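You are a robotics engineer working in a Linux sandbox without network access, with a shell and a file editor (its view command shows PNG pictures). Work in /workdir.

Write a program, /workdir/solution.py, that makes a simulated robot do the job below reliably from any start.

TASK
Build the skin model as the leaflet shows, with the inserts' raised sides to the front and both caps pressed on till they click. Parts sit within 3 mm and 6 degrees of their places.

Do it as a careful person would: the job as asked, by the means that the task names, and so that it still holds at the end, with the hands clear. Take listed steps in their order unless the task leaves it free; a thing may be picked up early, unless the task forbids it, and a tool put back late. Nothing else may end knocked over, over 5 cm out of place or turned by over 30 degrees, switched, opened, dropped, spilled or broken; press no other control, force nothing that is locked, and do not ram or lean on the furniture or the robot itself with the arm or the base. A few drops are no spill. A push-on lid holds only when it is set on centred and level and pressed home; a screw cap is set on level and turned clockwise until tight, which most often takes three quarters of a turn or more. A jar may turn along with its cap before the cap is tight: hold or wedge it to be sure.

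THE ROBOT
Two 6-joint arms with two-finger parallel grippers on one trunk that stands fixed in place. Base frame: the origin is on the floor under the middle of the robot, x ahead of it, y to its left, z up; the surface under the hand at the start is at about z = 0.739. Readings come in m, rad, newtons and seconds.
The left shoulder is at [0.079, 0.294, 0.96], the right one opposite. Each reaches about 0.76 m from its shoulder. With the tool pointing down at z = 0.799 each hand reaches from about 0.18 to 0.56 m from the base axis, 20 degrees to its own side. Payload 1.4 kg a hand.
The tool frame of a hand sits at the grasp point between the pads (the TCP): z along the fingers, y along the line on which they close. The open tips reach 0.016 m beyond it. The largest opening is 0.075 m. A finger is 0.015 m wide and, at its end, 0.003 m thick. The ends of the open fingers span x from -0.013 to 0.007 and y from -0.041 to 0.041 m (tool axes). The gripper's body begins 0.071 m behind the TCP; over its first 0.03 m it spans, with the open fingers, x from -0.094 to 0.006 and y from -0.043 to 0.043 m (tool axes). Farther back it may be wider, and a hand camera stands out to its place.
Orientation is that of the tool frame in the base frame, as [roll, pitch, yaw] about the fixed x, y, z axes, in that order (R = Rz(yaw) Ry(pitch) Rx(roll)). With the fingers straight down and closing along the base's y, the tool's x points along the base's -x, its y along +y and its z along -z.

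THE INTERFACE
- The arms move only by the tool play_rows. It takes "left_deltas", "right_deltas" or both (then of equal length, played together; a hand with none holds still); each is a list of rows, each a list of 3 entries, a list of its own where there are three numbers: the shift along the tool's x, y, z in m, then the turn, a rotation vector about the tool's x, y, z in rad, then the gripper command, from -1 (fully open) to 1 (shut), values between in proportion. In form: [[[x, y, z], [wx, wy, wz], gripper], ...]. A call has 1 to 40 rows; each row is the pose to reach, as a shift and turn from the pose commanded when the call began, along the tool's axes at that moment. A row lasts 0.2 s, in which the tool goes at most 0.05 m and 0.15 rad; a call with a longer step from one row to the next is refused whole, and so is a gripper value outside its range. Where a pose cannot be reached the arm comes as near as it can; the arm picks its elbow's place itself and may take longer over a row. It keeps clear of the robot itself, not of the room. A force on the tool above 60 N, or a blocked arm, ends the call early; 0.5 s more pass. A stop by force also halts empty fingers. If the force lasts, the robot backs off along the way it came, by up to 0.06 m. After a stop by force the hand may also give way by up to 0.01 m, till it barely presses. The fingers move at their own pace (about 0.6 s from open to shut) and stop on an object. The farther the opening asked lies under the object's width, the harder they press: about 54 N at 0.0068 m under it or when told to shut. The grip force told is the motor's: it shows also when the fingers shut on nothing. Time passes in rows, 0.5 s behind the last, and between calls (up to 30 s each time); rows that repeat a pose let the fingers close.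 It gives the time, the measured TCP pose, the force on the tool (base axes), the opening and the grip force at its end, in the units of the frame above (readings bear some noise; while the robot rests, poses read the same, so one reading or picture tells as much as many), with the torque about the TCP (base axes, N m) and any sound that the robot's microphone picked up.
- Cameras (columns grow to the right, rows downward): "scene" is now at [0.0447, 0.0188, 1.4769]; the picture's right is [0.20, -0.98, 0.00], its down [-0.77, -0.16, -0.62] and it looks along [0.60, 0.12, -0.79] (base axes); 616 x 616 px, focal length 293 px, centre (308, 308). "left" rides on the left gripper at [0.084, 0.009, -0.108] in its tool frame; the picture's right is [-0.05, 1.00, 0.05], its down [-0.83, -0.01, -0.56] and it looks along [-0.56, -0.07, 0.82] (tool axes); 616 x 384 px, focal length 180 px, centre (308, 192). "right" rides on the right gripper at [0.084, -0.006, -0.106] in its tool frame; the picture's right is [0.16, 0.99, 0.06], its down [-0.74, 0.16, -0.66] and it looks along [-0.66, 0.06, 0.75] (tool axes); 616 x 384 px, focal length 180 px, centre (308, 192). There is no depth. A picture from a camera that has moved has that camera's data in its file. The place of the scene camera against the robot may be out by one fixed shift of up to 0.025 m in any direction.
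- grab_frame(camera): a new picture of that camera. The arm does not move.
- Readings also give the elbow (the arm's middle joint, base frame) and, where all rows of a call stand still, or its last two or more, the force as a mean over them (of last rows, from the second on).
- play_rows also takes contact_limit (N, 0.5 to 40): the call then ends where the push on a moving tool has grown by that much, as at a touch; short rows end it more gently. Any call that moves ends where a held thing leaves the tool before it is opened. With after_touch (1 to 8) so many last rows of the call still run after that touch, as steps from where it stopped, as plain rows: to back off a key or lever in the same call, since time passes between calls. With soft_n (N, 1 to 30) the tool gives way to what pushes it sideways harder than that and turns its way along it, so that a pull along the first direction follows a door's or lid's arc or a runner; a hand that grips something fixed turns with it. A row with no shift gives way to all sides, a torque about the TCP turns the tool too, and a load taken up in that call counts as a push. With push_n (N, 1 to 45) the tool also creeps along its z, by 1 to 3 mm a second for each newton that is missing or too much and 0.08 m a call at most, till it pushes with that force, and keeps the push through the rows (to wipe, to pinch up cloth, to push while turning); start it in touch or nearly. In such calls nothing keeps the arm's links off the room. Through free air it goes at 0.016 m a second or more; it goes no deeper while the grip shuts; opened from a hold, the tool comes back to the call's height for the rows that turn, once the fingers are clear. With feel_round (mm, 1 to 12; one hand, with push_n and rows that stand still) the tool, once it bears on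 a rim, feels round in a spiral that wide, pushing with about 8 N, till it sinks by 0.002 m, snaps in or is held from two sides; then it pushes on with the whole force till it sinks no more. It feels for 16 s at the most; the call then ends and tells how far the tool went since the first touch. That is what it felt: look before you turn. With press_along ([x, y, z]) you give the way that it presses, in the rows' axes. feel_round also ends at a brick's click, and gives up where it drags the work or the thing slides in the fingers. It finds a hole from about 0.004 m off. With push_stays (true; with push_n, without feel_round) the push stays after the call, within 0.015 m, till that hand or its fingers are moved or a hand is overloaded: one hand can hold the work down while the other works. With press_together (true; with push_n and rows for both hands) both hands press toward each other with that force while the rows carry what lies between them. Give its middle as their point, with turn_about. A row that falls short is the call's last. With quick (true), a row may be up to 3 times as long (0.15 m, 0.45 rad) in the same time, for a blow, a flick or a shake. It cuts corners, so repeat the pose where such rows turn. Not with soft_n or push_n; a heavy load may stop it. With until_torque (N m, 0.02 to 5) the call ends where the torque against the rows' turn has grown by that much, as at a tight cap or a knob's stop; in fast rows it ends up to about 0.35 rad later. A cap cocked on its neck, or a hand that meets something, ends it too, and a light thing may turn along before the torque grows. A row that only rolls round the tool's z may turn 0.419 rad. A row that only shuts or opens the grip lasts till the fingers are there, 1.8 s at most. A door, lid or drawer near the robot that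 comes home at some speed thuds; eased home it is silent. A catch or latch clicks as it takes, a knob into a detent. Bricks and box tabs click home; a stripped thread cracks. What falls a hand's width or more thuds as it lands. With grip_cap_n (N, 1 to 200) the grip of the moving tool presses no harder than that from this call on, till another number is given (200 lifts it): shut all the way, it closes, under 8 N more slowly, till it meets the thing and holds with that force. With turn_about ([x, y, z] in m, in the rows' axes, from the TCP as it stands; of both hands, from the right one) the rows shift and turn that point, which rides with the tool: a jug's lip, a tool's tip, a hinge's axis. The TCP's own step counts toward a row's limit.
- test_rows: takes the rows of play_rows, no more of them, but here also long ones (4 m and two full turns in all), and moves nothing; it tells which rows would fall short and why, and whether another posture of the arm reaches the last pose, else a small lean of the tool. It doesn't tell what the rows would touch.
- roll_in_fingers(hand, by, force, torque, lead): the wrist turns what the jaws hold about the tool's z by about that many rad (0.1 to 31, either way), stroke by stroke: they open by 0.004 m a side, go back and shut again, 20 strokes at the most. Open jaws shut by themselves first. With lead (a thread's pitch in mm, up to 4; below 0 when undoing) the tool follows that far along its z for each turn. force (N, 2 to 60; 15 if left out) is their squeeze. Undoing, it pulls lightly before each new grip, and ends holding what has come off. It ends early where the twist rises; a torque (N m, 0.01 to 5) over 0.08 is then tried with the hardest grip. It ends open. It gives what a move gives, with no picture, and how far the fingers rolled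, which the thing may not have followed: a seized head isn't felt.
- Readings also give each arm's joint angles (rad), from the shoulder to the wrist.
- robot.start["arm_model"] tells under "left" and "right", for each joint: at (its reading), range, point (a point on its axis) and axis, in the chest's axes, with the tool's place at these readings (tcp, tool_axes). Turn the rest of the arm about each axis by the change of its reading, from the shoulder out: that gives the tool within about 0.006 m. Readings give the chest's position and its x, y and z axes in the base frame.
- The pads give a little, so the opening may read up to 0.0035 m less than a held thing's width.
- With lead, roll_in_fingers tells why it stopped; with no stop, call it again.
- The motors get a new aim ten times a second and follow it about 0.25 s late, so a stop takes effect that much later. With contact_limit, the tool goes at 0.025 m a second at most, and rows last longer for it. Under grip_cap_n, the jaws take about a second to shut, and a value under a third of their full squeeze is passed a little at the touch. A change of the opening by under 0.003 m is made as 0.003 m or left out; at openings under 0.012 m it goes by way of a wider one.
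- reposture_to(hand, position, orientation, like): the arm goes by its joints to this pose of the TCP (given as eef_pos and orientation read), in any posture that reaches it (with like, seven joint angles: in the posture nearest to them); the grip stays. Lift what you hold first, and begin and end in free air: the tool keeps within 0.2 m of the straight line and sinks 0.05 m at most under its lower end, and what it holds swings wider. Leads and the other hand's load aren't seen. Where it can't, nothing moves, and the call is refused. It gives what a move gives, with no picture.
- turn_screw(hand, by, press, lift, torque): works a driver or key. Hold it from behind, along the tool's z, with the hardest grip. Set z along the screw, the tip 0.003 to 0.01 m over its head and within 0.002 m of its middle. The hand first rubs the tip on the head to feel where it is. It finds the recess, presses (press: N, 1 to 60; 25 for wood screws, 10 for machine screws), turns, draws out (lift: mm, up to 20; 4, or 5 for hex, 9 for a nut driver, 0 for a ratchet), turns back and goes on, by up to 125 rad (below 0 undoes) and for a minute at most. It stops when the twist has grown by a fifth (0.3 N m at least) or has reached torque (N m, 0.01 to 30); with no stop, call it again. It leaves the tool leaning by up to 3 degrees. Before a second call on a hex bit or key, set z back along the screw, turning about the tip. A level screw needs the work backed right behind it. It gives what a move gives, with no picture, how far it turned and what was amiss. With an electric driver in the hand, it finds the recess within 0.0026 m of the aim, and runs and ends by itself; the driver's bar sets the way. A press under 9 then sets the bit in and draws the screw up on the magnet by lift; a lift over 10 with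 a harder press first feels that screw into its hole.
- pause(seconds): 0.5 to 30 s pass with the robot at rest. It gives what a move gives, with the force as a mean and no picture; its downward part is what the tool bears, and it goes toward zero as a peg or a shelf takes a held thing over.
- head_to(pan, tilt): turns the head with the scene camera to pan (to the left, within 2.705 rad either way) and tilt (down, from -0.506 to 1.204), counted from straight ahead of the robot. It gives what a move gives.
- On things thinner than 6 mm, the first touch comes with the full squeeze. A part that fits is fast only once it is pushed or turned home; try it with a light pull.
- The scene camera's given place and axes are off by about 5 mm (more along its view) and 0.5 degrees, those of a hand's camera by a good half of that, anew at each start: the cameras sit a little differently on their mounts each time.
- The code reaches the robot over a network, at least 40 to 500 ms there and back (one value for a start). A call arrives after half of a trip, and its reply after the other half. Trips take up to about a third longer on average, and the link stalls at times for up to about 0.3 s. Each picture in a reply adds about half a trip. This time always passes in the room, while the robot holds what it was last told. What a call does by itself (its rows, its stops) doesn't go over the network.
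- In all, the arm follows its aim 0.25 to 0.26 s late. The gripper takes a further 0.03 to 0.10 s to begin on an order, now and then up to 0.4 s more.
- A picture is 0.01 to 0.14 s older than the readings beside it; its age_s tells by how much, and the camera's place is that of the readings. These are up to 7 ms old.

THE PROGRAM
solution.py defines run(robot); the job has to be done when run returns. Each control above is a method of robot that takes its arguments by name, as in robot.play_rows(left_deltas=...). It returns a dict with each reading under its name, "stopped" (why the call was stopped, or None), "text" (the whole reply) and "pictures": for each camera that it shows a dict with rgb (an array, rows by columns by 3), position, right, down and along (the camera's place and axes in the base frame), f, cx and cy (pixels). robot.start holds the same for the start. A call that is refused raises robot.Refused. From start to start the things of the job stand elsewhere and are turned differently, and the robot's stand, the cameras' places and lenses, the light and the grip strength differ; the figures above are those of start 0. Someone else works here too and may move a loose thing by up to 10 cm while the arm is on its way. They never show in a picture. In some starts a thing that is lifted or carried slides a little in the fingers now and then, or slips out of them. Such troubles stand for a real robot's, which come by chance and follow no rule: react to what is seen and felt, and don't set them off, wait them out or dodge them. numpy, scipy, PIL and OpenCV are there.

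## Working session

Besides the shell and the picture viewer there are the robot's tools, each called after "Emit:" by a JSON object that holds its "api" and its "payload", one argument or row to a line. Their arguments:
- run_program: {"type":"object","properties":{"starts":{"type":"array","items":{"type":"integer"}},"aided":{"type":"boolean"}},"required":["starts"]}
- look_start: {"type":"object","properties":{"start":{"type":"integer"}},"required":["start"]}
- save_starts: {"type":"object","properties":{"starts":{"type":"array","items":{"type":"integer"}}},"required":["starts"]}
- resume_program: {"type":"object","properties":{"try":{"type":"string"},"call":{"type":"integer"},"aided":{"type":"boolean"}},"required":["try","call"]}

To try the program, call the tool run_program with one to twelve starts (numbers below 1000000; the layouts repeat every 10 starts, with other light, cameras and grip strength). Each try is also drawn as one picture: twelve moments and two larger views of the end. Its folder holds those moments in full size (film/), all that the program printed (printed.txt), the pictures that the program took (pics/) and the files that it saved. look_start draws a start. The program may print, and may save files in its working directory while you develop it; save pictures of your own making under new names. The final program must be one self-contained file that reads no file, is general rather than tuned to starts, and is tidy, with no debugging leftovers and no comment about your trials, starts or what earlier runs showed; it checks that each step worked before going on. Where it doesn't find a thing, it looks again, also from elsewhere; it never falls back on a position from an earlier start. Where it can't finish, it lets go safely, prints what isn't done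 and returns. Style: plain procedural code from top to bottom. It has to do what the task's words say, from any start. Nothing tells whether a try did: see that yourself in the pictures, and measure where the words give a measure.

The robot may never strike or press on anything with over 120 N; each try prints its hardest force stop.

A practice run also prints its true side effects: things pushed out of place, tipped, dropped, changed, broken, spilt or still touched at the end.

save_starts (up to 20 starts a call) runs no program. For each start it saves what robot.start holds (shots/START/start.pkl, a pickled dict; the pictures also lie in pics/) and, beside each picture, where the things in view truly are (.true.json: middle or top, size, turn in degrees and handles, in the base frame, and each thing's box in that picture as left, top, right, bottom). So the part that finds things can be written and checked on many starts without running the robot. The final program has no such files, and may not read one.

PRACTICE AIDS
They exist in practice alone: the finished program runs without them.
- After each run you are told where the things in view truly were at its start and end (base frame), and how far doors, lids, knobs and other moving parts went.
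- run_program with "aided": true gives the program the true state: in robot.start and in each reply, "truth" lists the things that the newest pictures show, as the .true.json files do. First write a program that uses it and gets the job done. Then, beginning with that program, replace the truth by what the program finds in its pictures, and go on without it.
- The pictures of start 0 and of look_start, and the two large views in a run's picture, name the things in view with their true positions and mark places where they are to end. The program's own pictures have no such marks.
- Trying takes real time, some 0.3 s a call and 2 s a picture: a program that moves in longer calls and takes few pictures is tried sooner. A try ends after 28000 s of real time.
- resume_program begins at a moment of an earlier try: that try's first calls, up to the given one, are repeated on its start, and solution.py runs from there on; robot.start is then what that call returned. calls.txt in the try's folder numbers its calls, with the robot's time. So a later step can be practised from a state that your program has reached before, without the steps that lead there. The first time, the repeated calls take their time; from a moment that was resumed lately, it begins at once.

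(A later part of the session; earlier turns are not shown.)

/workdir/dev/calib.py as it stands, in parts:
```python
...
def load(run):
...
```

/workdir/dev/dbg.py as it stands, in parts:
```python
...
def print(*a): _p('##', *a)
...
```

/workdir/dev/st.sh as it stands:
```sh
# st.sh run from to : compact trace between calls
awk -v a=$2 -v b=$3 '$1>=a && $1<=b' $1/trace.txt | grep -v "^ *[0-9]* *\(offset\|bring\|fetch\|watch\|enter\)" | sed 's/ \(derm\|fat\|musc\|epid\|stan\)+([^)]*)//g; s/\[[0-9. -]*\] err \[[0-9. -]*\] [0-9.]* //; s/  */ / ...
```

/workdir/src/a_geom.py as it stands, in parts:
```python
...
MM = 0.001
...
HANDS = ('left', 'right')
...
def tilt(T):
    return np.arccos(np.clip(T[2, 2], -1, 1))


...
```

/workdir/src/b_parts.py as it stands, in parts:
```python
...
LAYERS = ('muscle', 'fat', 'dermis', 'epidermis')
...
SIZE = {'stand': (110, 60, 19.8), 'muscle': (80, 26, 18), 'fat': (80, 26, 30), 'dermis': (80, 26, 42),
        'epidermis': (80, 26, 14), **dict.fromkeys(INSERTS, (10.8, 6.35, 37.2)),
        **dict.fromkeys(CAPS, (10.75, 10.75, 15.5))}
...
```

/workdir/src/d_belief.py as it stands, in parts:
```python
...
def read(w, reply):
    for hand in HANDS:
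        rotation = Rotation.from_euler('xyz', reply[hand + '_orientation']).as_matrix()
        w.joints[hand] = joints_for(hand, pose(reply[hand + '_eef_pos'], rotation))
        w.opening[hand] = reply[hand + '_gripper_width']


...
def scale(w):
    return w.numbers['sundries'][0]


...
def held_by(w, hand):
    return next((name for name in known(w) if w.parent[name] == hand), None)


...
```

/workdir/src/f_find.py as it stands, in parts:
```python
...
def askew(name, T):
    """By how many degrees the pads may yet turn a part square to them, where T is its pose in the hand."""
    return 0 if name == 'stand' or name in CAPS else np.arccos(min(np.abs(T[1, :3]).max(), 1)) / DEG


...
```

```bash
cd /workdir && grep -E "^ *(69|117) " runs/027_start89/trace.txt | head -3; cat > tmp/q.py <<'EOF'
exec(open('/workdir/dev/lib.py').read())
import collections, re
E = collections.defaultdict(list)
for r in sorted(glob.glob('runs/02[23567]*')):
    d = pickle.load(open(r + '/log.pkl', 'rb')); last = None; calls = {c[0]: c for c in d['calls']}
    for n, cam, b, a, truth in d['looks']:
        b = SimpleNamespace(**pickle.loads(b)); p = None
        for h in HANDS:
            p = held_by(b, h)
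            if p:
                if p != last and p != 'stand' and tilt(b.taken_from) < 0.3:
                    wd = 2 * SIZE[p][p in LAYERS] * scale(b); E[p].append((b.opening[h] / MM - wd, askew(p, b.local[p]), r[5:], n))
                break
        last = p
for p, e in E.items():
    x = np.array([k[0] for k in e if k[1] < 5]); print(p, len(x), np.percentile(x, [0, 5, 50, 95, 100]).round(1), [(round(k[0], 1), round(k[1]), k[2][1:3] + k[2][9:], k[3]) for k in sorted(e)[-3:]])
EOF
./py tmp/q.py; sh dev/st.sh runs/027_start84 205 226 | cut -c1-200 | grep -v grip; grep "!!" runs/027_start84/trace.txt | tail -1 | cut -c1-330
```

```text
  69   grip l 0 50.5
 117   grip l 0 51.2
muscle 51 [-1.3 -1.  -0.6 -0.   2.9] [(np.float64(-0.0), 1, '2353', 70), (np.float64(0.9), 1, '2787', 425), (np.float64(2.9), 1, '2789', 73)]
fat 51 [-1.  -0.8 -0.4 -0.1  2.1] [(np.float64(-0.0), 0, '261070', 81), (np.float64(0.1), 0, '2353', 105), (np.float64(2.1), 3, '2789', 121)]
dermis 37 [-1.  -0.8 -0.4 -0.   0.4] [(np.float64(2.4), 12, '2243', 105), (np.float64(2.6), 12, '2780', 163), (np.float64(2.8), 12, '2249', 118)]
nerve ending 49 [-0.7 -0.7 -0.5 -0.2 -0.2] [(np.float64(-0.2), 0, '2243', 130), (np.float64(-0.2), 0, '2786', 190), (np.float64(-0.2), 0, '26444073', 145)]
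sweat gland 49 [-0.7 -0.7 -0.5 -0.3 -0.2] [(np.float64(-0.2), 0, '2243', 154), (np.float64(-0.2), 0, '2563', 153), (np.float64(-0.2), 0, '26444073', 169)]
oil gland 53 [-0.8 -0.7 -0.5 -0.3 -0.2] [(np.float64(-0.3), 0, '26512348', 206), (np.float64(-0.3), 0, '263372', 183), (np.float64(-0.2), 0, '2243', 177)]
right hair 52 [-0.7 -0.7 -0.5 -0.3 -0.2] [(np.float64(-0.3), 0, '2353', 248), (np.float64(-0.3), 0, '2560', 231), (np.float64(-0.2), 0, '2789', 2399)]
left hair 49 [-9.  -0.7 -0.5 -0.3 -0.2] [(np.float64(-0.3), 0, '2564', 268), (np.float64(-0.3), 0, '2560', 261), (np.float64(-0.2), 0, '2243', 229)]
epidermis 42 [-1.2 -1.  -0.7  0.4  0.6] [(np.float64(0.4), 4, '2353', 307), (np.float64(0.6), 4, '2563', 262), (np.float64(2.3), 8, '2244', 376)]
mole 44 [-1.7 -1.5 -0.8 -0.5 -0.3] [(np.float64(-0.5), 0, '26512348', 348), (np.float64(-0.4), 0, '2249', 315), (np.float64(-0.3), 0, '2244', 399)]
pimple 44 [-1.5 -1.4 -0.8 -0.4 -0.3] [(np.float64(-0.4), 0, '26444073', 356), (np.float64(-0.3), 0, '265574', 303), (np.float64(-0.3), 0, '2244', 467)]
 205 !! None ["left hand out of reach, approached as far as the arm can: row 35 (row 35: the arm would meet the robot's body; short by 0.007
 206 ## Trying again: the left arm did not get where it was sent.
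 206 locate sweat gland
 206 park left
 207 down l F [2. 1. 3.] 
 208 down r F [ 0. -1. 1.] 
 209 look r swea+(0.96 0.95 1.0 x2 n109)
 209 plan_rearrangement sweat gland
 209 pick sweat gland left
 209 park right
 210 down r F [-0. 0. 0.] 
 211 !! None ["left hand out of reach, approached as far as the arm can: row 35 (row 35: the arm would meet the robot's body; short by 0.006
 212 ## Trying again: the left arm did not get where it was sent.
 212 locate sweat gland
 212 park left
 213 down l F [-1. 1. 2.] 
 214 down r F [-0. 0. 1.] 
 215 look r swea+(0.97 0.95 0.8 x2 n109)
 215 plan_rearrangement sweat gland
 215 pick sweat gland left
 215 park right
 216 down r F [ 1. -1. 1.] 
 217 !! None ["left hand out of reach, approached as far as the arm can: row 35 (row 35: the arm would meet the robot's body; short by 0.005
 218 ## Trying again: the left arm did not get where it was sent.
 218 locate sweat gland
 218 park left
 219 down l F [1. 0. 2.] 
 220 down r F [ 0. -1. 1.] 
 221 look r swea+(0.97 0.91 0.9 x2 n109)
 221 plan_rearrangement sweat gland
 221 pick sweat gland left
 221 park right
 222 down r F [ 1. -2. 2.] 
 223 !! None ["left hand out of reach, approached as far as the arm can: row 35 (row 35: the arm would meet the robot's body; short by 0.005
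 224 ## Trying again: the left arm did not get where it was sent.
 224 ==== STEP oil gland t 629.0
 224 locate oil gland
 224 park left
 225 down l F [0. 0. 1.] 
 226 down r F [-0. -1. 2.] 
 340   !! None ["left hand out of reach, approached as far as the arm can: row 35 (row 35: the arm would meet the robot's body; short by 0.005 m and 0.0 rad)"]
```

```bash
cd /workdir && grep -E "find|DROP|##" runs/027_start82/trace.txt | awk '$1>200 && $1<300' | tr -s ' ' | cut -c1-150 | head -14; grep -E "find|DROP|##" runs/027_start88/trace.txt | awk '$1>250' | tr -s ' ' | cut -c1-150 | grep -A14 DROP | head -18
```

```text
 213 find right hair True [ 501. -286. 756.] -98 0 ([0.516, -0.142, 0.778], -92.0, 0) ([0.501, -0.291, 0.778], -97.0, 0)
 220 ==== DROP right hair 4 26
 223 ## Trying again: the right hair slipped out of the fingers.
 226 find right hair True [ 500. -249. 748.] 61 89 ([0.516, -0.142, 0.778], -92.0, 0) ([0.521, -0.266, 0.751], -119.0, 90)
 228 find right hair True [ 504. -249. 748.] 79 90 ([0.516, -0.142, 0.778], -92.0, 0) ([0.521, -0.266, 0.751], -119.0, 90)
 230 find right hair True [ 507. -248. 745.] 74 90 ([0.516, -0.142, 0.778], -92.0, 0) ([0.521, -0.266, 0.751], -119.0, 90)
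 230 ## Trying again: the right hair lies where the fingers cannot take it.
 232 find right hair True [ 502. -250. 750.] -119 91 ([0.516, -0.142, 0.778], -92.0, 0) ([0.521, -0.266, 0.751], -119.0, 90)
 234 find right hair True [ 504. -248. 747.] 120 90 ([0.516, -0.142, 0.778], -92.0, 0) ([0.521, -0.266, 0.751], -119.0, 90)
 236 find right hair True [ 502. -250. 750.] 61 91 ([0.516, -0.142, 0.778], -92.0, 0) ([0.521, -0.266, 0.751], -119.0, 90)
 238 find right hair True [ 505. -248. 746.] -27 90 ([0.516, -0.142, 0.778], -92.0, 0) ([0.521, -0.266, 0.751], -119.0, 90)
 240 find right hair True [ 502. -250. 750.] 61 91 ([0.516, -0.142, 0.778], -92.0, 0) ([0.521, -0.266, 0.751], -119.0, 90)
 242 find right hair True [ 502. -250. 750.] -119 91 ([0.516, -0.142, 0.778], -92.0, 0) ([0.521, -0.266, 0.751], -119.0, 90)
 244 find right hair True [ 502. -251. 752.] 8 87 ([0.516, -0.142, 0.778], -92.0, 0) ([0.521, -0.266, 0.751], -119.0, 90)
```

```bash
cd /workdir && wc -l src/*.py
```

```text
   90 src/a_geom.py
  145 src/b_parts.py
   39 src/c_arm.py
  153 src/d_belief.py
  241 src/e_see.py
  224 src/f_find.py
  201 src/g_move.py
  180 src/h_look.py
  263 src/i_handle.py
  171 src/j_build.py
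 1707 total
```

```bash
cd /workdir && cat src/i_handle.py src/j_build.py
```

```text
# ---------------------------------------------------------------- picking up and putting down
# A plan names a hand, its hold (the tool's pose in the part's frame), the opening and the width to be gripped.

def holds(w, hand, name, T):
    """The holds in which a part can be fitted, best first, and the width between the fingers."""
    if name in LAYERS:
        xs, z, pitches = {'muscle': ((16, 28), 4.5, (24, 19)), 'fat': ((4, 20, -14), 6, (14, 22, 7)),
                          'dermis': ((-14, 15), 14, (10, 20, 0)), 'epidermis': ((0, 12, -12, 24), 3, (10, 18, 2))}[name]
        tips, yaws, width = [(x * SIDE[hand], 0, z) for x in xs], [0 if hand == 'left' else 180], 2 * SIZE[name][1]
    elif name in INSERTS:
        tips, yaws, pitches, width = [(0, 0.5, 21)], [90], (18, 25, 10, 32, 39), 2 * SIZE[name][0]
    else:
        yaws = (bearing(hand, T[:3, 3]) - heading(T)) / DEG + np.array([0, 30, -30, 60, -60, 90])
        tips, pitches, width = [(0, 0, 2)], (10, 17, 24, 31), 2 * SIZE[name][0]
    size = MM * scale(w)
    return [pointing(np.array(tip) * size, yaw * DEG, pitch * DEG)
            for tip, yaw, pitch in product(tips, yaws, pitches)], width * size


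def tool_for(w, hand, name, height=None, hold=None):
    """The tool's pose that has the part over its seat."""
    T, hold = seat(w, name, height), inverse(w.local[name]) if hold is None else hold
    if name in CAPS:
        T = T @ turned(z=wrap(bearing(hand, T[:3, 3]) + np.pi - heading(T @ hold)))
    return T @ hold


def workable(w, hand, T, spare=0.):
    """Whether the arm can make its stroke down to this pose, clear of the beam that carries the arms."""
    if not all(reachable(w, hand, shifted(z=height) @ T, spare) for height in (0, STROKE)):
        return False
    x, _, z = apply(T, BODY).T
    return not ((x < 0.135) & (z > 0.8) & (z < 0.91)).any()


def plan_pick(w, name, T, spare=0., heights=None):
    """A plan by which a part that stands like T can be taken and then fitted."""
    if tilt(T) > 30 * DEG:
        return None
    heights = relief(w, name, 2.5 * MM) if heights is None else heights
    first = nearer_hand(T[:3, 3])
    for hand, twist, slack in product((first, OTHER[first]), np.array([0, 4, -4, 8, -8, 12, -12]) * DEG, (24, 12)):
        poses, width = holds(w, hand, name, T)
        for hold in poses:
            tips = pose(apply(hold, TIP * UP))
            hold = tips @ turned(z=twist) @ inverse(tips) @ hold
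            if (workable(w, hand, T @ hold, spare)
                    and workable(w, hand, tool_for(w, hand, name, mouth(name) + 10, hold), ROOM_TO_CORRECT)
                    and lift_needed(heights, T @ hold, gripper_points(width + slack * MM)) < 2 * MM):
                return hand, hold, width + slack * MM, width + 15 * MM * abs(twist)
    return None


def take_hold(w, hand, name, point):
    """Believes a part to be held with this point between the pads, which may have turned it square to them."""
    w.taken_from = where(w, name)
    T = where(w, name, hand)
    T[1, 3] -= apply(T, point)[1]
    believe(w, name, hand, T, spread(0.5, 0.8 + 0.6 * askew(name, T)), PADS)
    unsettle(w, name, 2)


def pick(w, name, hand, hold, opening, width):
    """Takes a part by this plan and lifts it."""
    make_way(w, hand, middle(w, name))
    for _ in range(3):
        aim = where(w, name) @ hold
        travel(w, hand, within_reach(w, hand, shifted(z=32 * MM) @ aim))
        grip(w, hand, opening)
        if not look(w, hand).seen.get(name):
            w.sure.discard(name)
            raise Mishap(f'the {name} is not where it was')
        if norm((where(w, name) @ hold - aim)[:3, 3]) < 6 * MM:
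            break
    for _ in range(3):
        come_down(w, hand, where(w, name) @ hold, learn=0.8)
        if norm((where(w, name) @ hold - where(w, hand))[:3, 3]) < 2 * MM:
            break
    grip(w, hand, 0)
    if not -5 * MM < w.opening[hand] - width < 3 * MM:
        grip(w, hand, opening)
        w.sure.discard(name)
        raise Mishap(f'the fingers missed the {name}')
    take_hold(w, hand, name, apply(hold, TIP * UP))
    rise(w, hand, STROKE)


def let_go(w, hand, gap):
    """Opens the fingers by a gap and lifts them clear."""
    grip(w, hand, w.opening[hand] + gap)
    w.lag[hand] = USUAL_LAG
    rise(w, hand, 30 * MM)


def put(w, hand, name, T):
    """Sets the held part down in this pose."""
    make_way(w, hand, T[:3, 3])
    travel(w, hand, shifted(z=(25 if name == 'stand' else 15) * MM) @ T @ inverse(w.local[name]))
    unsettle(w, name, 1)
    look(w, hand)
    goal = T @ inverse(w.local[name])
    come_down(w, hand, shifted(z=8 * MM) @ goal)
    move(w, hand, goal, pace=3 * MM)
    w.lag[hand] = (w.lag[hand] + USUAL_LAG) / 2
    move(w, hand, shifted(z=-2 * MM) @ goal, pace=3 * MM)
    lay(w, name, T, spread((4, 4, 2), (1, 1, 4)))
    let_go(w, hand, 24 * MM)


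def handy(T):
    """Whether both hands can work on a stand with this pose."""
    return 0.305 < T[0, 3] < 0.37 and -0.04 < T[1, 3] < 0.092 and abs(wrap(heading(T) + np.pi / 2)) < 7 * DEG


def plan_carry(w, site):
    """A plan for carrying the stand to a site by a pin, taken from the front so that the pads keep it from tipping."""
    T, heights = where(w, 'stand'), relief(w, None, 2.5 * MM)
    height = max([80] + [SEAT[name][2] + SIZE[name][2] + 12 for name in LAYERS if w.parent.get(name) == 'stand'])
    first = nearer_hand(T[:3, 3])
    for hand, swing, pitch in product((first, OTHER[first]), (0, -15, 15, -30, 30, -50, 50), (30, 38, 46, 20)):
        pin = np.array([*PINS[hand == 'right'], min(height, PIN_TOP - 2)]) * MM * scale(w)
        hold = pointing(pin, (90 + swing) * DEG, pitch * DEG) @ shifted(z=TIP / 2)
        if (all(workable(w, hand, shifted(z=z) @ at @ hold, 0.05) for at in (T, site) for z in (0, 0.035))
                and lift_needed(heights, T @ hold, gripper_points(40 * MM)) < 0):
            return hand, hold, 40 * MM, 6 * MM * scale(w)
    return None


def bring_stand(w):
    """Carries the stand by a pin to a free place where both hands can work on it."""
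    for _ in range(3):
        if 'stand' not in w.sure or not handy(where(w, 'stand')):
            locate(w, 'stand')
        T, heights = where(w, 'stand'), relief(w, 'stand', 20 * MM)
        if handy(T):
            return

        def cost(site):
            points = apply(site, SHAPE['stand'].skin * scale(w))
            return (norm(site[:2, 3] - (0.34, 0.02)) + 10 * max(0, 15 * MM - w.room[cells(points)].min())
                    + 10 * (heights[cells(points)].max() - table_height(w)))

        site = min((shifted(x, y, table_height(w)) @ turned(z=-np.pi / 2)
                    for x in (0.32, 0.33, 0.34, 0.36) for y in np.arange(-0.02, 0.081, 0.01)), key=cost)
        plan = plan_carry(w, site)
        if plan is None:
            return
        make_way(w, plan[0], site[:3, 3])
        pick(w, 'stand', *plan)
        corner = shifted(y=max(0, 0.8 * (T[1, 3] - site[1, 3]))) @ site
        for _ in range(2):
            come_down(w, plan[0], shifted(z=35 * MM) @ T @ inverse(w.local['stand']))
        move(w, plan[0], shifted(z=35 * MM) @ corner @ inverse(w.local['stand']), rising=True)
        put(w, plan[0], 'stand', site)
        locate(w, 'stand')


def pull(w, name, distance):
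    """Hooks the open fingertips behind a far layer and draws it toward its front."""
    T, size = where(w, name), np.array(SIZE[name]) * MM * scale(w)
    hand = nearer_hand(T[:3, 3])
    depth = min(size[2] - 5 * MM, 18 * MM)
    for pitch in np.arange(10, 52, 4) * DEG:
        back = size[1] + 6 * MM / np.cos(pitch) + depth * np.tan(pitch)
        hook = pointing((0, back, size[2] - depth), np.pi / 2, pitch)
        behind = shifted(y=5 * MM) @ hook
        if workable(w, hand, T @ behind, 0.05):
            break
    travel(w, hand, shifted(z=STROKE) @ T @ behind)
    if not look(w, hand).seen.get(name):
        w.sure.discard(name)
        raise Mishap(f'the {name} is not where it was')
    T = where(w, name)
    come_down(w, hand, T @ behind)
    w.lag[hand] = PULLING_LAG
    move(w, hand, T @ shifted(y=-distance) @ hook, pace=6 * MM)
    end = T @ shifted(y=(inverse(T) @ where(w, hand) - hook)[1, 3])
    lay(w, name, end, spread((6, 6, 1), (0.3, 0.3, 5)))
    w.lag[hand] = USUAL_LAG
    move(w, hand, shifted(z=30 * MM) @ end @ shifted(y=5 * MM) @ behind, rising=True)


def any_holds(w, name):
    """Holds from all round a part's middle, each with the width between the fingers."""
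    x, y, height = np.array(SIZE[name]) * MM * scale(w)
    ways = [(np.eye(4), 2 * y), (turned(x=np.pi / 2), height) if name in LAYERS else (turned(z=np.pi / 2), 2 * x)]
    return [(shifted(z=height / 2) @ way @ turned(y=angle * DEG) @ turned(z=roll) @ shifted(z=2 * MM - TIP), width)
            for (way, width), angle, roll in product(ways, range(0, 360, 5), (0, np.pi))]


def better_turns(name, T):
    """Turns in which to set down a part that lies like T, the most useful first.

    Best is upright, or so nearly that it falls upright; else laid out for the next hold to do that.
    """
    def tipped(axis, short):
        angle = max(0, np.arccos(min(axis[2], 1)) - short * DEG)
        return turned(*unit(np.cross(axis, UP)) * angle) @ pose(rotation=T[:3, :3])

    swings = [turned(z=swing * DEG) for swing in sorted(range(-160, 181, 20), key=abs)]
    if T[2, 2] > -0.5 or name in CAPS:
        facing = turned(z=-np.pi / 2 - heading(tipped(T[:3, 2], 0)))
        shorts = (0,) if T[2, 2] > 0.8 else (0, 5, 10) if name in INSERTS else (25, 40, 46, 51)
        yield from (swing @ facing @ tipped(T[:3, 2], short) for swing, short in product(swings, shorts))
    k = np.abs(T[2, :3]).argmax()
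    flat = T if name in CAPS else tipped(T[:3, k] * np.sign(T[2, k]), 0)
    rolls = [(0, 90), (0, -90), (90, 0), (-90, 0), (75, 0), (-75, 0)] if flat[2, 2] < -0.94 else []
    for (x, y), swing in product(rolls + [(0, 0)], swings):
        yield swing @ flat @ turned(x * DEG, y * DEG)


def plan_rearrangement(w, name):
    """A plan for taking a part that lies badly, and a pose on the free table in which it will lie better."""
    T, heights, around = where(w, name), relief(w, name, 2.5 * MM), relief(w, name, 30 * MM)
    rims = np.maximum(heights, table_height(w) + 10 * MM * (w.room < 15 * MM)) + 6 * MM

    def lift(hand, tool, opening, spare=0.03):
        if not workable(w, hand, tool, spare):
            return np.inf
        return max(lift_needed(heights, tool, gripper_points(opening)), lift_needed(rims, tool, BODY), 0)

    plans = [(hand, hold, width + slack * MM, width) for slack in (22, 10) for hand in HANDS
             for hold, width in any_holds(w, name) if lift(hand, T @ hold, width + slack * MM) < 2 * MM]
    sites = sorted(product((0.24, 0.28, 0.32, 0.36), (0.18, 0.24, 0.3, 0.36)),
                   key=lambda site: norm(np.subtract(site, (0.3, 0.26))))
    for rest, (x, y), side in product(better_turns(name, T), sites, HANDS):
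        goal = resting(w, name, rest, np.array([x, y * SIDE[side]]), table_height(w))
        under = cells(apply(goal, SHAPE[name].skin[::5] * scale(w)))
        toward_foot = np.arctan2(-goal[1, 2], -goal[0, 2])
        next_hold = pointing((x, y * SIDE[side], table_height(w) + 8 * MM), toward_foot, 43 * DEG)
        if (w.room[under].min() > 10 * MM and around[under].max() < table_height(w) + MM
                and (goal[2, 2] > 0.5 or lift(side, next_hold, WIDEST, 0.12) < 2 * MM)):
            costs = [((T + goal) @ hold)[2, 2] + 20 * (width - opening) for _, hold, opening, width in plans]
            for k in np.argsort(costs, kind='stable'):
                hand, hold, _, width = plans[k]
                height = lift(hand, goal @ hold, width + 24 * MM) if hand == side else np.inf
                if height < (30 if name in CAPS else 2) * MM:
                    return plans[k], shifted(z=height) @ goal
    w.sure.discard(name)
    raise Mishap(f'the {name} lies where the fingers cannot take it')


def fetch(w, name):
    """Gets a part into a hand, in a hold with which it can be fitted, unless it is found on its seat."""
    for _ in range(8):
        locate(w, name)
        if w.parent[name] == 'stand':
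            return
        T = where(w, name)
        plan = plan_pick(w, name, T)
        if plan:
            return pick(w, name, *plan)
        pulls = (distance for distance in np.arange(0.005, 0.2, 0.01) if name in LAYERS and T[0, 3] > 0.53
                 and plan_pick(w, name, T @ shifted(y=-distance), 0.02, np.zeros(GRID.shape[:2])))
        distance = next(pulls, None)
        if distance:
            pull(w, name, distance + 18 * MM)
        else:
            plan, goal = plan_rearrangement(w, name)
            pick(w, name, *plan)
            put(w, plan[0], name, goal)
            w.sure.discard(name)
    raise Mishap(f'the {name} could not be taken')
# ---------------------------------------------------------------- building

def watch(w, hand, name):
    """Puts a hand beside the stand so that its camera sees the work near the picture's side."""
    side, T = SIDE[hand], where(w, 'stand')
    if small(name):
        away = 0.18 - 0.45 * side * SEAT[name][0] * MM
    else:
        away = max(0.195, 0.12 + (-side * apply(inverse(w.local[name]), gripper_points(0))[:, 0]).max())
    goal = T @ pointing((-side * (away + w.elbow_room), 0.015, 0.105), np.pi / 2 - side * 15 * DEG, 25 * DEG)
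    goal = shifted(z=max(0, lift_needed(relief(w, None, 10 * MM), goal, gripper_points(0)) + 10 * MM)) @ goal
    if norm(goal[:3, 3] - where(w, hand)[:3, 3]) > 12 * MM:
        travel(w, hand, goal)
    if w.grip[hand] < 0.5:
        grip(w, hand, 14 * MM)


def inspect(w, hand, name, doubt):
    """Looks at the held part and the stand with both hands' cameras; tells whether the part was made out."""
    unsettle(w, name, doubt)
    unsettle(w, 'stand', doubt ** 1.5)
    views = [look(w, hand), look(w, OTHER[hand])]
    if not any(view.seen.get(part) for view in views for part in ('stand',) + LAYERS if part != name
               and 'stand' in (part, w.parent.get(part))):
        w.sure.discard('stand')
        raise Mishap('the stand is not where it was')
    return any(view.seen.get(name) for view in views)


def line_up(w, hand, name):
    """Brings the held part just over its way in."""
    if not (inspect(w, hand, name, 1) or inspect(w, hand, name, 3)):
        raise Mishap(f'the {name} has shifted in the fingers')
    for allowed in (1.2, 1.2, 1.5, 1.5, 2, 2.5):
        if not reachable(w, hand, tool_for(w, hand, name, mouth(name) + 6)):
            break
        for learn in (1, 0.6):
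            come_down(w, hand, tool_for(w, hand, name, mouth(name) + 6), learn=learn)
        if not inspect(w, hand, name, 0.2):
            raise Mishap(f'the {name} has shifted in the fingers')
        if offset(w, name)[0] < allowed * MM:
            return
    raise Mishap(f'the {name} could not be lined up')


def sunk(w, name):
    """How far a part has gone into what guides it."""
    return (mouth(name) - SEAT[name][2]) * MM * scale(w) - offset(w, name)[1]


def enter(w, hand, name):
    """Strokes down till the part goes in, trying round about the place that was seen."""
    for attempt in range(12):
        if attempt % 3 == 0:
            line_up(w, hand, name)
        x, y, twist = w.random.normal(size=3) * min(0.2 * attempt, 0.7)
        aside = shifted(x * MM, y * MM) @ turned(z=twist * (3 if name in INSERTS else 0.5) * DEG)
        goal = seat(w, name) @ aside @ inverse(seat(w, name)) @ tool_for(w, hand, name, mouth(name) + 6)
        come_down(w, hand, goal, deeper=(14 if small(name) else 19) * MM)
        if w.clicked or sunk(w, name) > (3 if small(name) else 6) * MM:
            inspect(w, hand, name, 0.6)
            if w.clicked or (sunk(w, name) > 2 * MM and offset(w, name)[0] < 4 * MM):
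                return
        come_down(w, hand, goal, learn=0.5)
    distrust(w)
    raise Mishap(f'the {name} does not go in')


def fit_in(w, hand, name):
    """Takes the held part to the stand, lowers it into its seat and lets it go."""
    if SIDE[hand] * (where(w, hand)[1, 3] - middle(w, 'stand')[1]) > 0:
        watch(w, OTHER[hand], name)
    travel(w, hand, within_reach(w, hand, tool_for(w, hand, name, mouth(name) + 22)))
    watch(w, OTHER[hand], name)
    enter(w, hand, name)
    goal = tool_for(w, hand, name)
    if name in CAPS:
        press(w, hand, goal, 25)
    else:
        lift = lift_needed(relief(w, name, 0), goal, gripper_points(w.opening[hand] + 4 * MM)) + 2 * MM
        move(w, hand, shifted(z=np.clip(lift, 0, offset(w, name)[1])) @ goal, pace=5 * MM)
    believe_seated(w, name)
    w.sure.discard(name)
    let_go(w, hand, 10 * MM)
    unsettle(w, 'stand', 1)
    if not on_seat(w, look(w, hand), name):
        raise Mishap(f'the {name} is not in its place')


def push_home(w, name):
    """Presses with the fingertips on a part that hangs over its seat or has not clicked."""
    top = apply(seat(w, name), SIZE[name][2] * MM * scale(w) * UP)
    hand = nearer_hand(top)
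    yaw = heading(seat(w, name)) + np.pi / 2 if name in INSERTS else bearing(hand, top)
    goal = pointing(top, yaw, 5 * DEG)
    make_way(w, hand, top)
    grip(w, hand, (7 if name in CAPS else 13) * MM)
    travel(w, hand, shifted(z=offset(w, name)[1] + 15 * MM) @ goal)
    come_down(w, hand, shifted(z=offset(w, name)[1] + 5 * MM) @ goal)
    press(w, hand, goal, 60 if name in CAPS else 10)
    rise(w, hand, 30 * MM)
    locate(w, name)


def home(w, name):
    return w.parent[name] == 'stand' and (w.clicked if name in CAPS else offset(w, name)[1] < 2.5 * MM)


def empty_hands(w):
    """Sets down what the hands hold where it was taken from."""
    for hand in HANDS:
        if held_by(w, hand):
            put(w, hand, held_by(w, hand), w.taken_from)


def step(w, name):
    """Fits one part, with fresh tries after a mishap; tells whether it is in its place."""
    w.clicked, tries_in_this_hold = False, 0
    for _ in range(6):
        try:
            if tries_in_this_hold != 1 or 'stand' not in w.sure or not holder(w, name):
                tries_in_this_hold = 0
                empty_hands(w)
                bring_stand(w)
                fetch(w, name)
            if holder(w, name):
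                w.clicked, tries_in_this_hold = False, tries_in_this_hold + 1
                fit_in(w, holder(w, name), name)
            if not home(w, name):
                push_home(w, name)
            if home(w, name):
                w.sure = w.sure - {name} if small(name) else w.sure | {name}
                return True
        except (Mishap, w.robot.Refused) as mishap:
            print(f'Trying again: {mishap}.')
    return False


def clear_hands(w):
    """Sets down what the hands still hold and takes them away from the work."""
    for hand in HANDS * 2:
        try:
            empty_hands(w)
            park(w, hand)
        except (Mishap, w.robot.Refused) as mishap:
            print(f'While clearing the hands, {mishap}.')


def build(w, missing):
    """Works through the leaflet's stages. A part that fails is tried again after the others of its stage."""
    for stage in STAGES:
        for name in stage * 2:
            if name in missing and step(w, name):
                missing.remove(name)
        if any(name in missing for name in stage):
            return


def run(robot):
    w = new_world(robot)
    take_over_arms(w)
    missing = [name for stage in STAGES for name in stage]
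    for _ in range(3):
        try:
            survey(w)
            build(w, missing)
            break
        except (Mishap, robot.Refused) as mishap:
            print(f'Trying again: {mishap}.')
    clear_hands(w)
    print(f'Not fitted: {", ".join(missing)}.' if missing else 'The skin model is built.')
```

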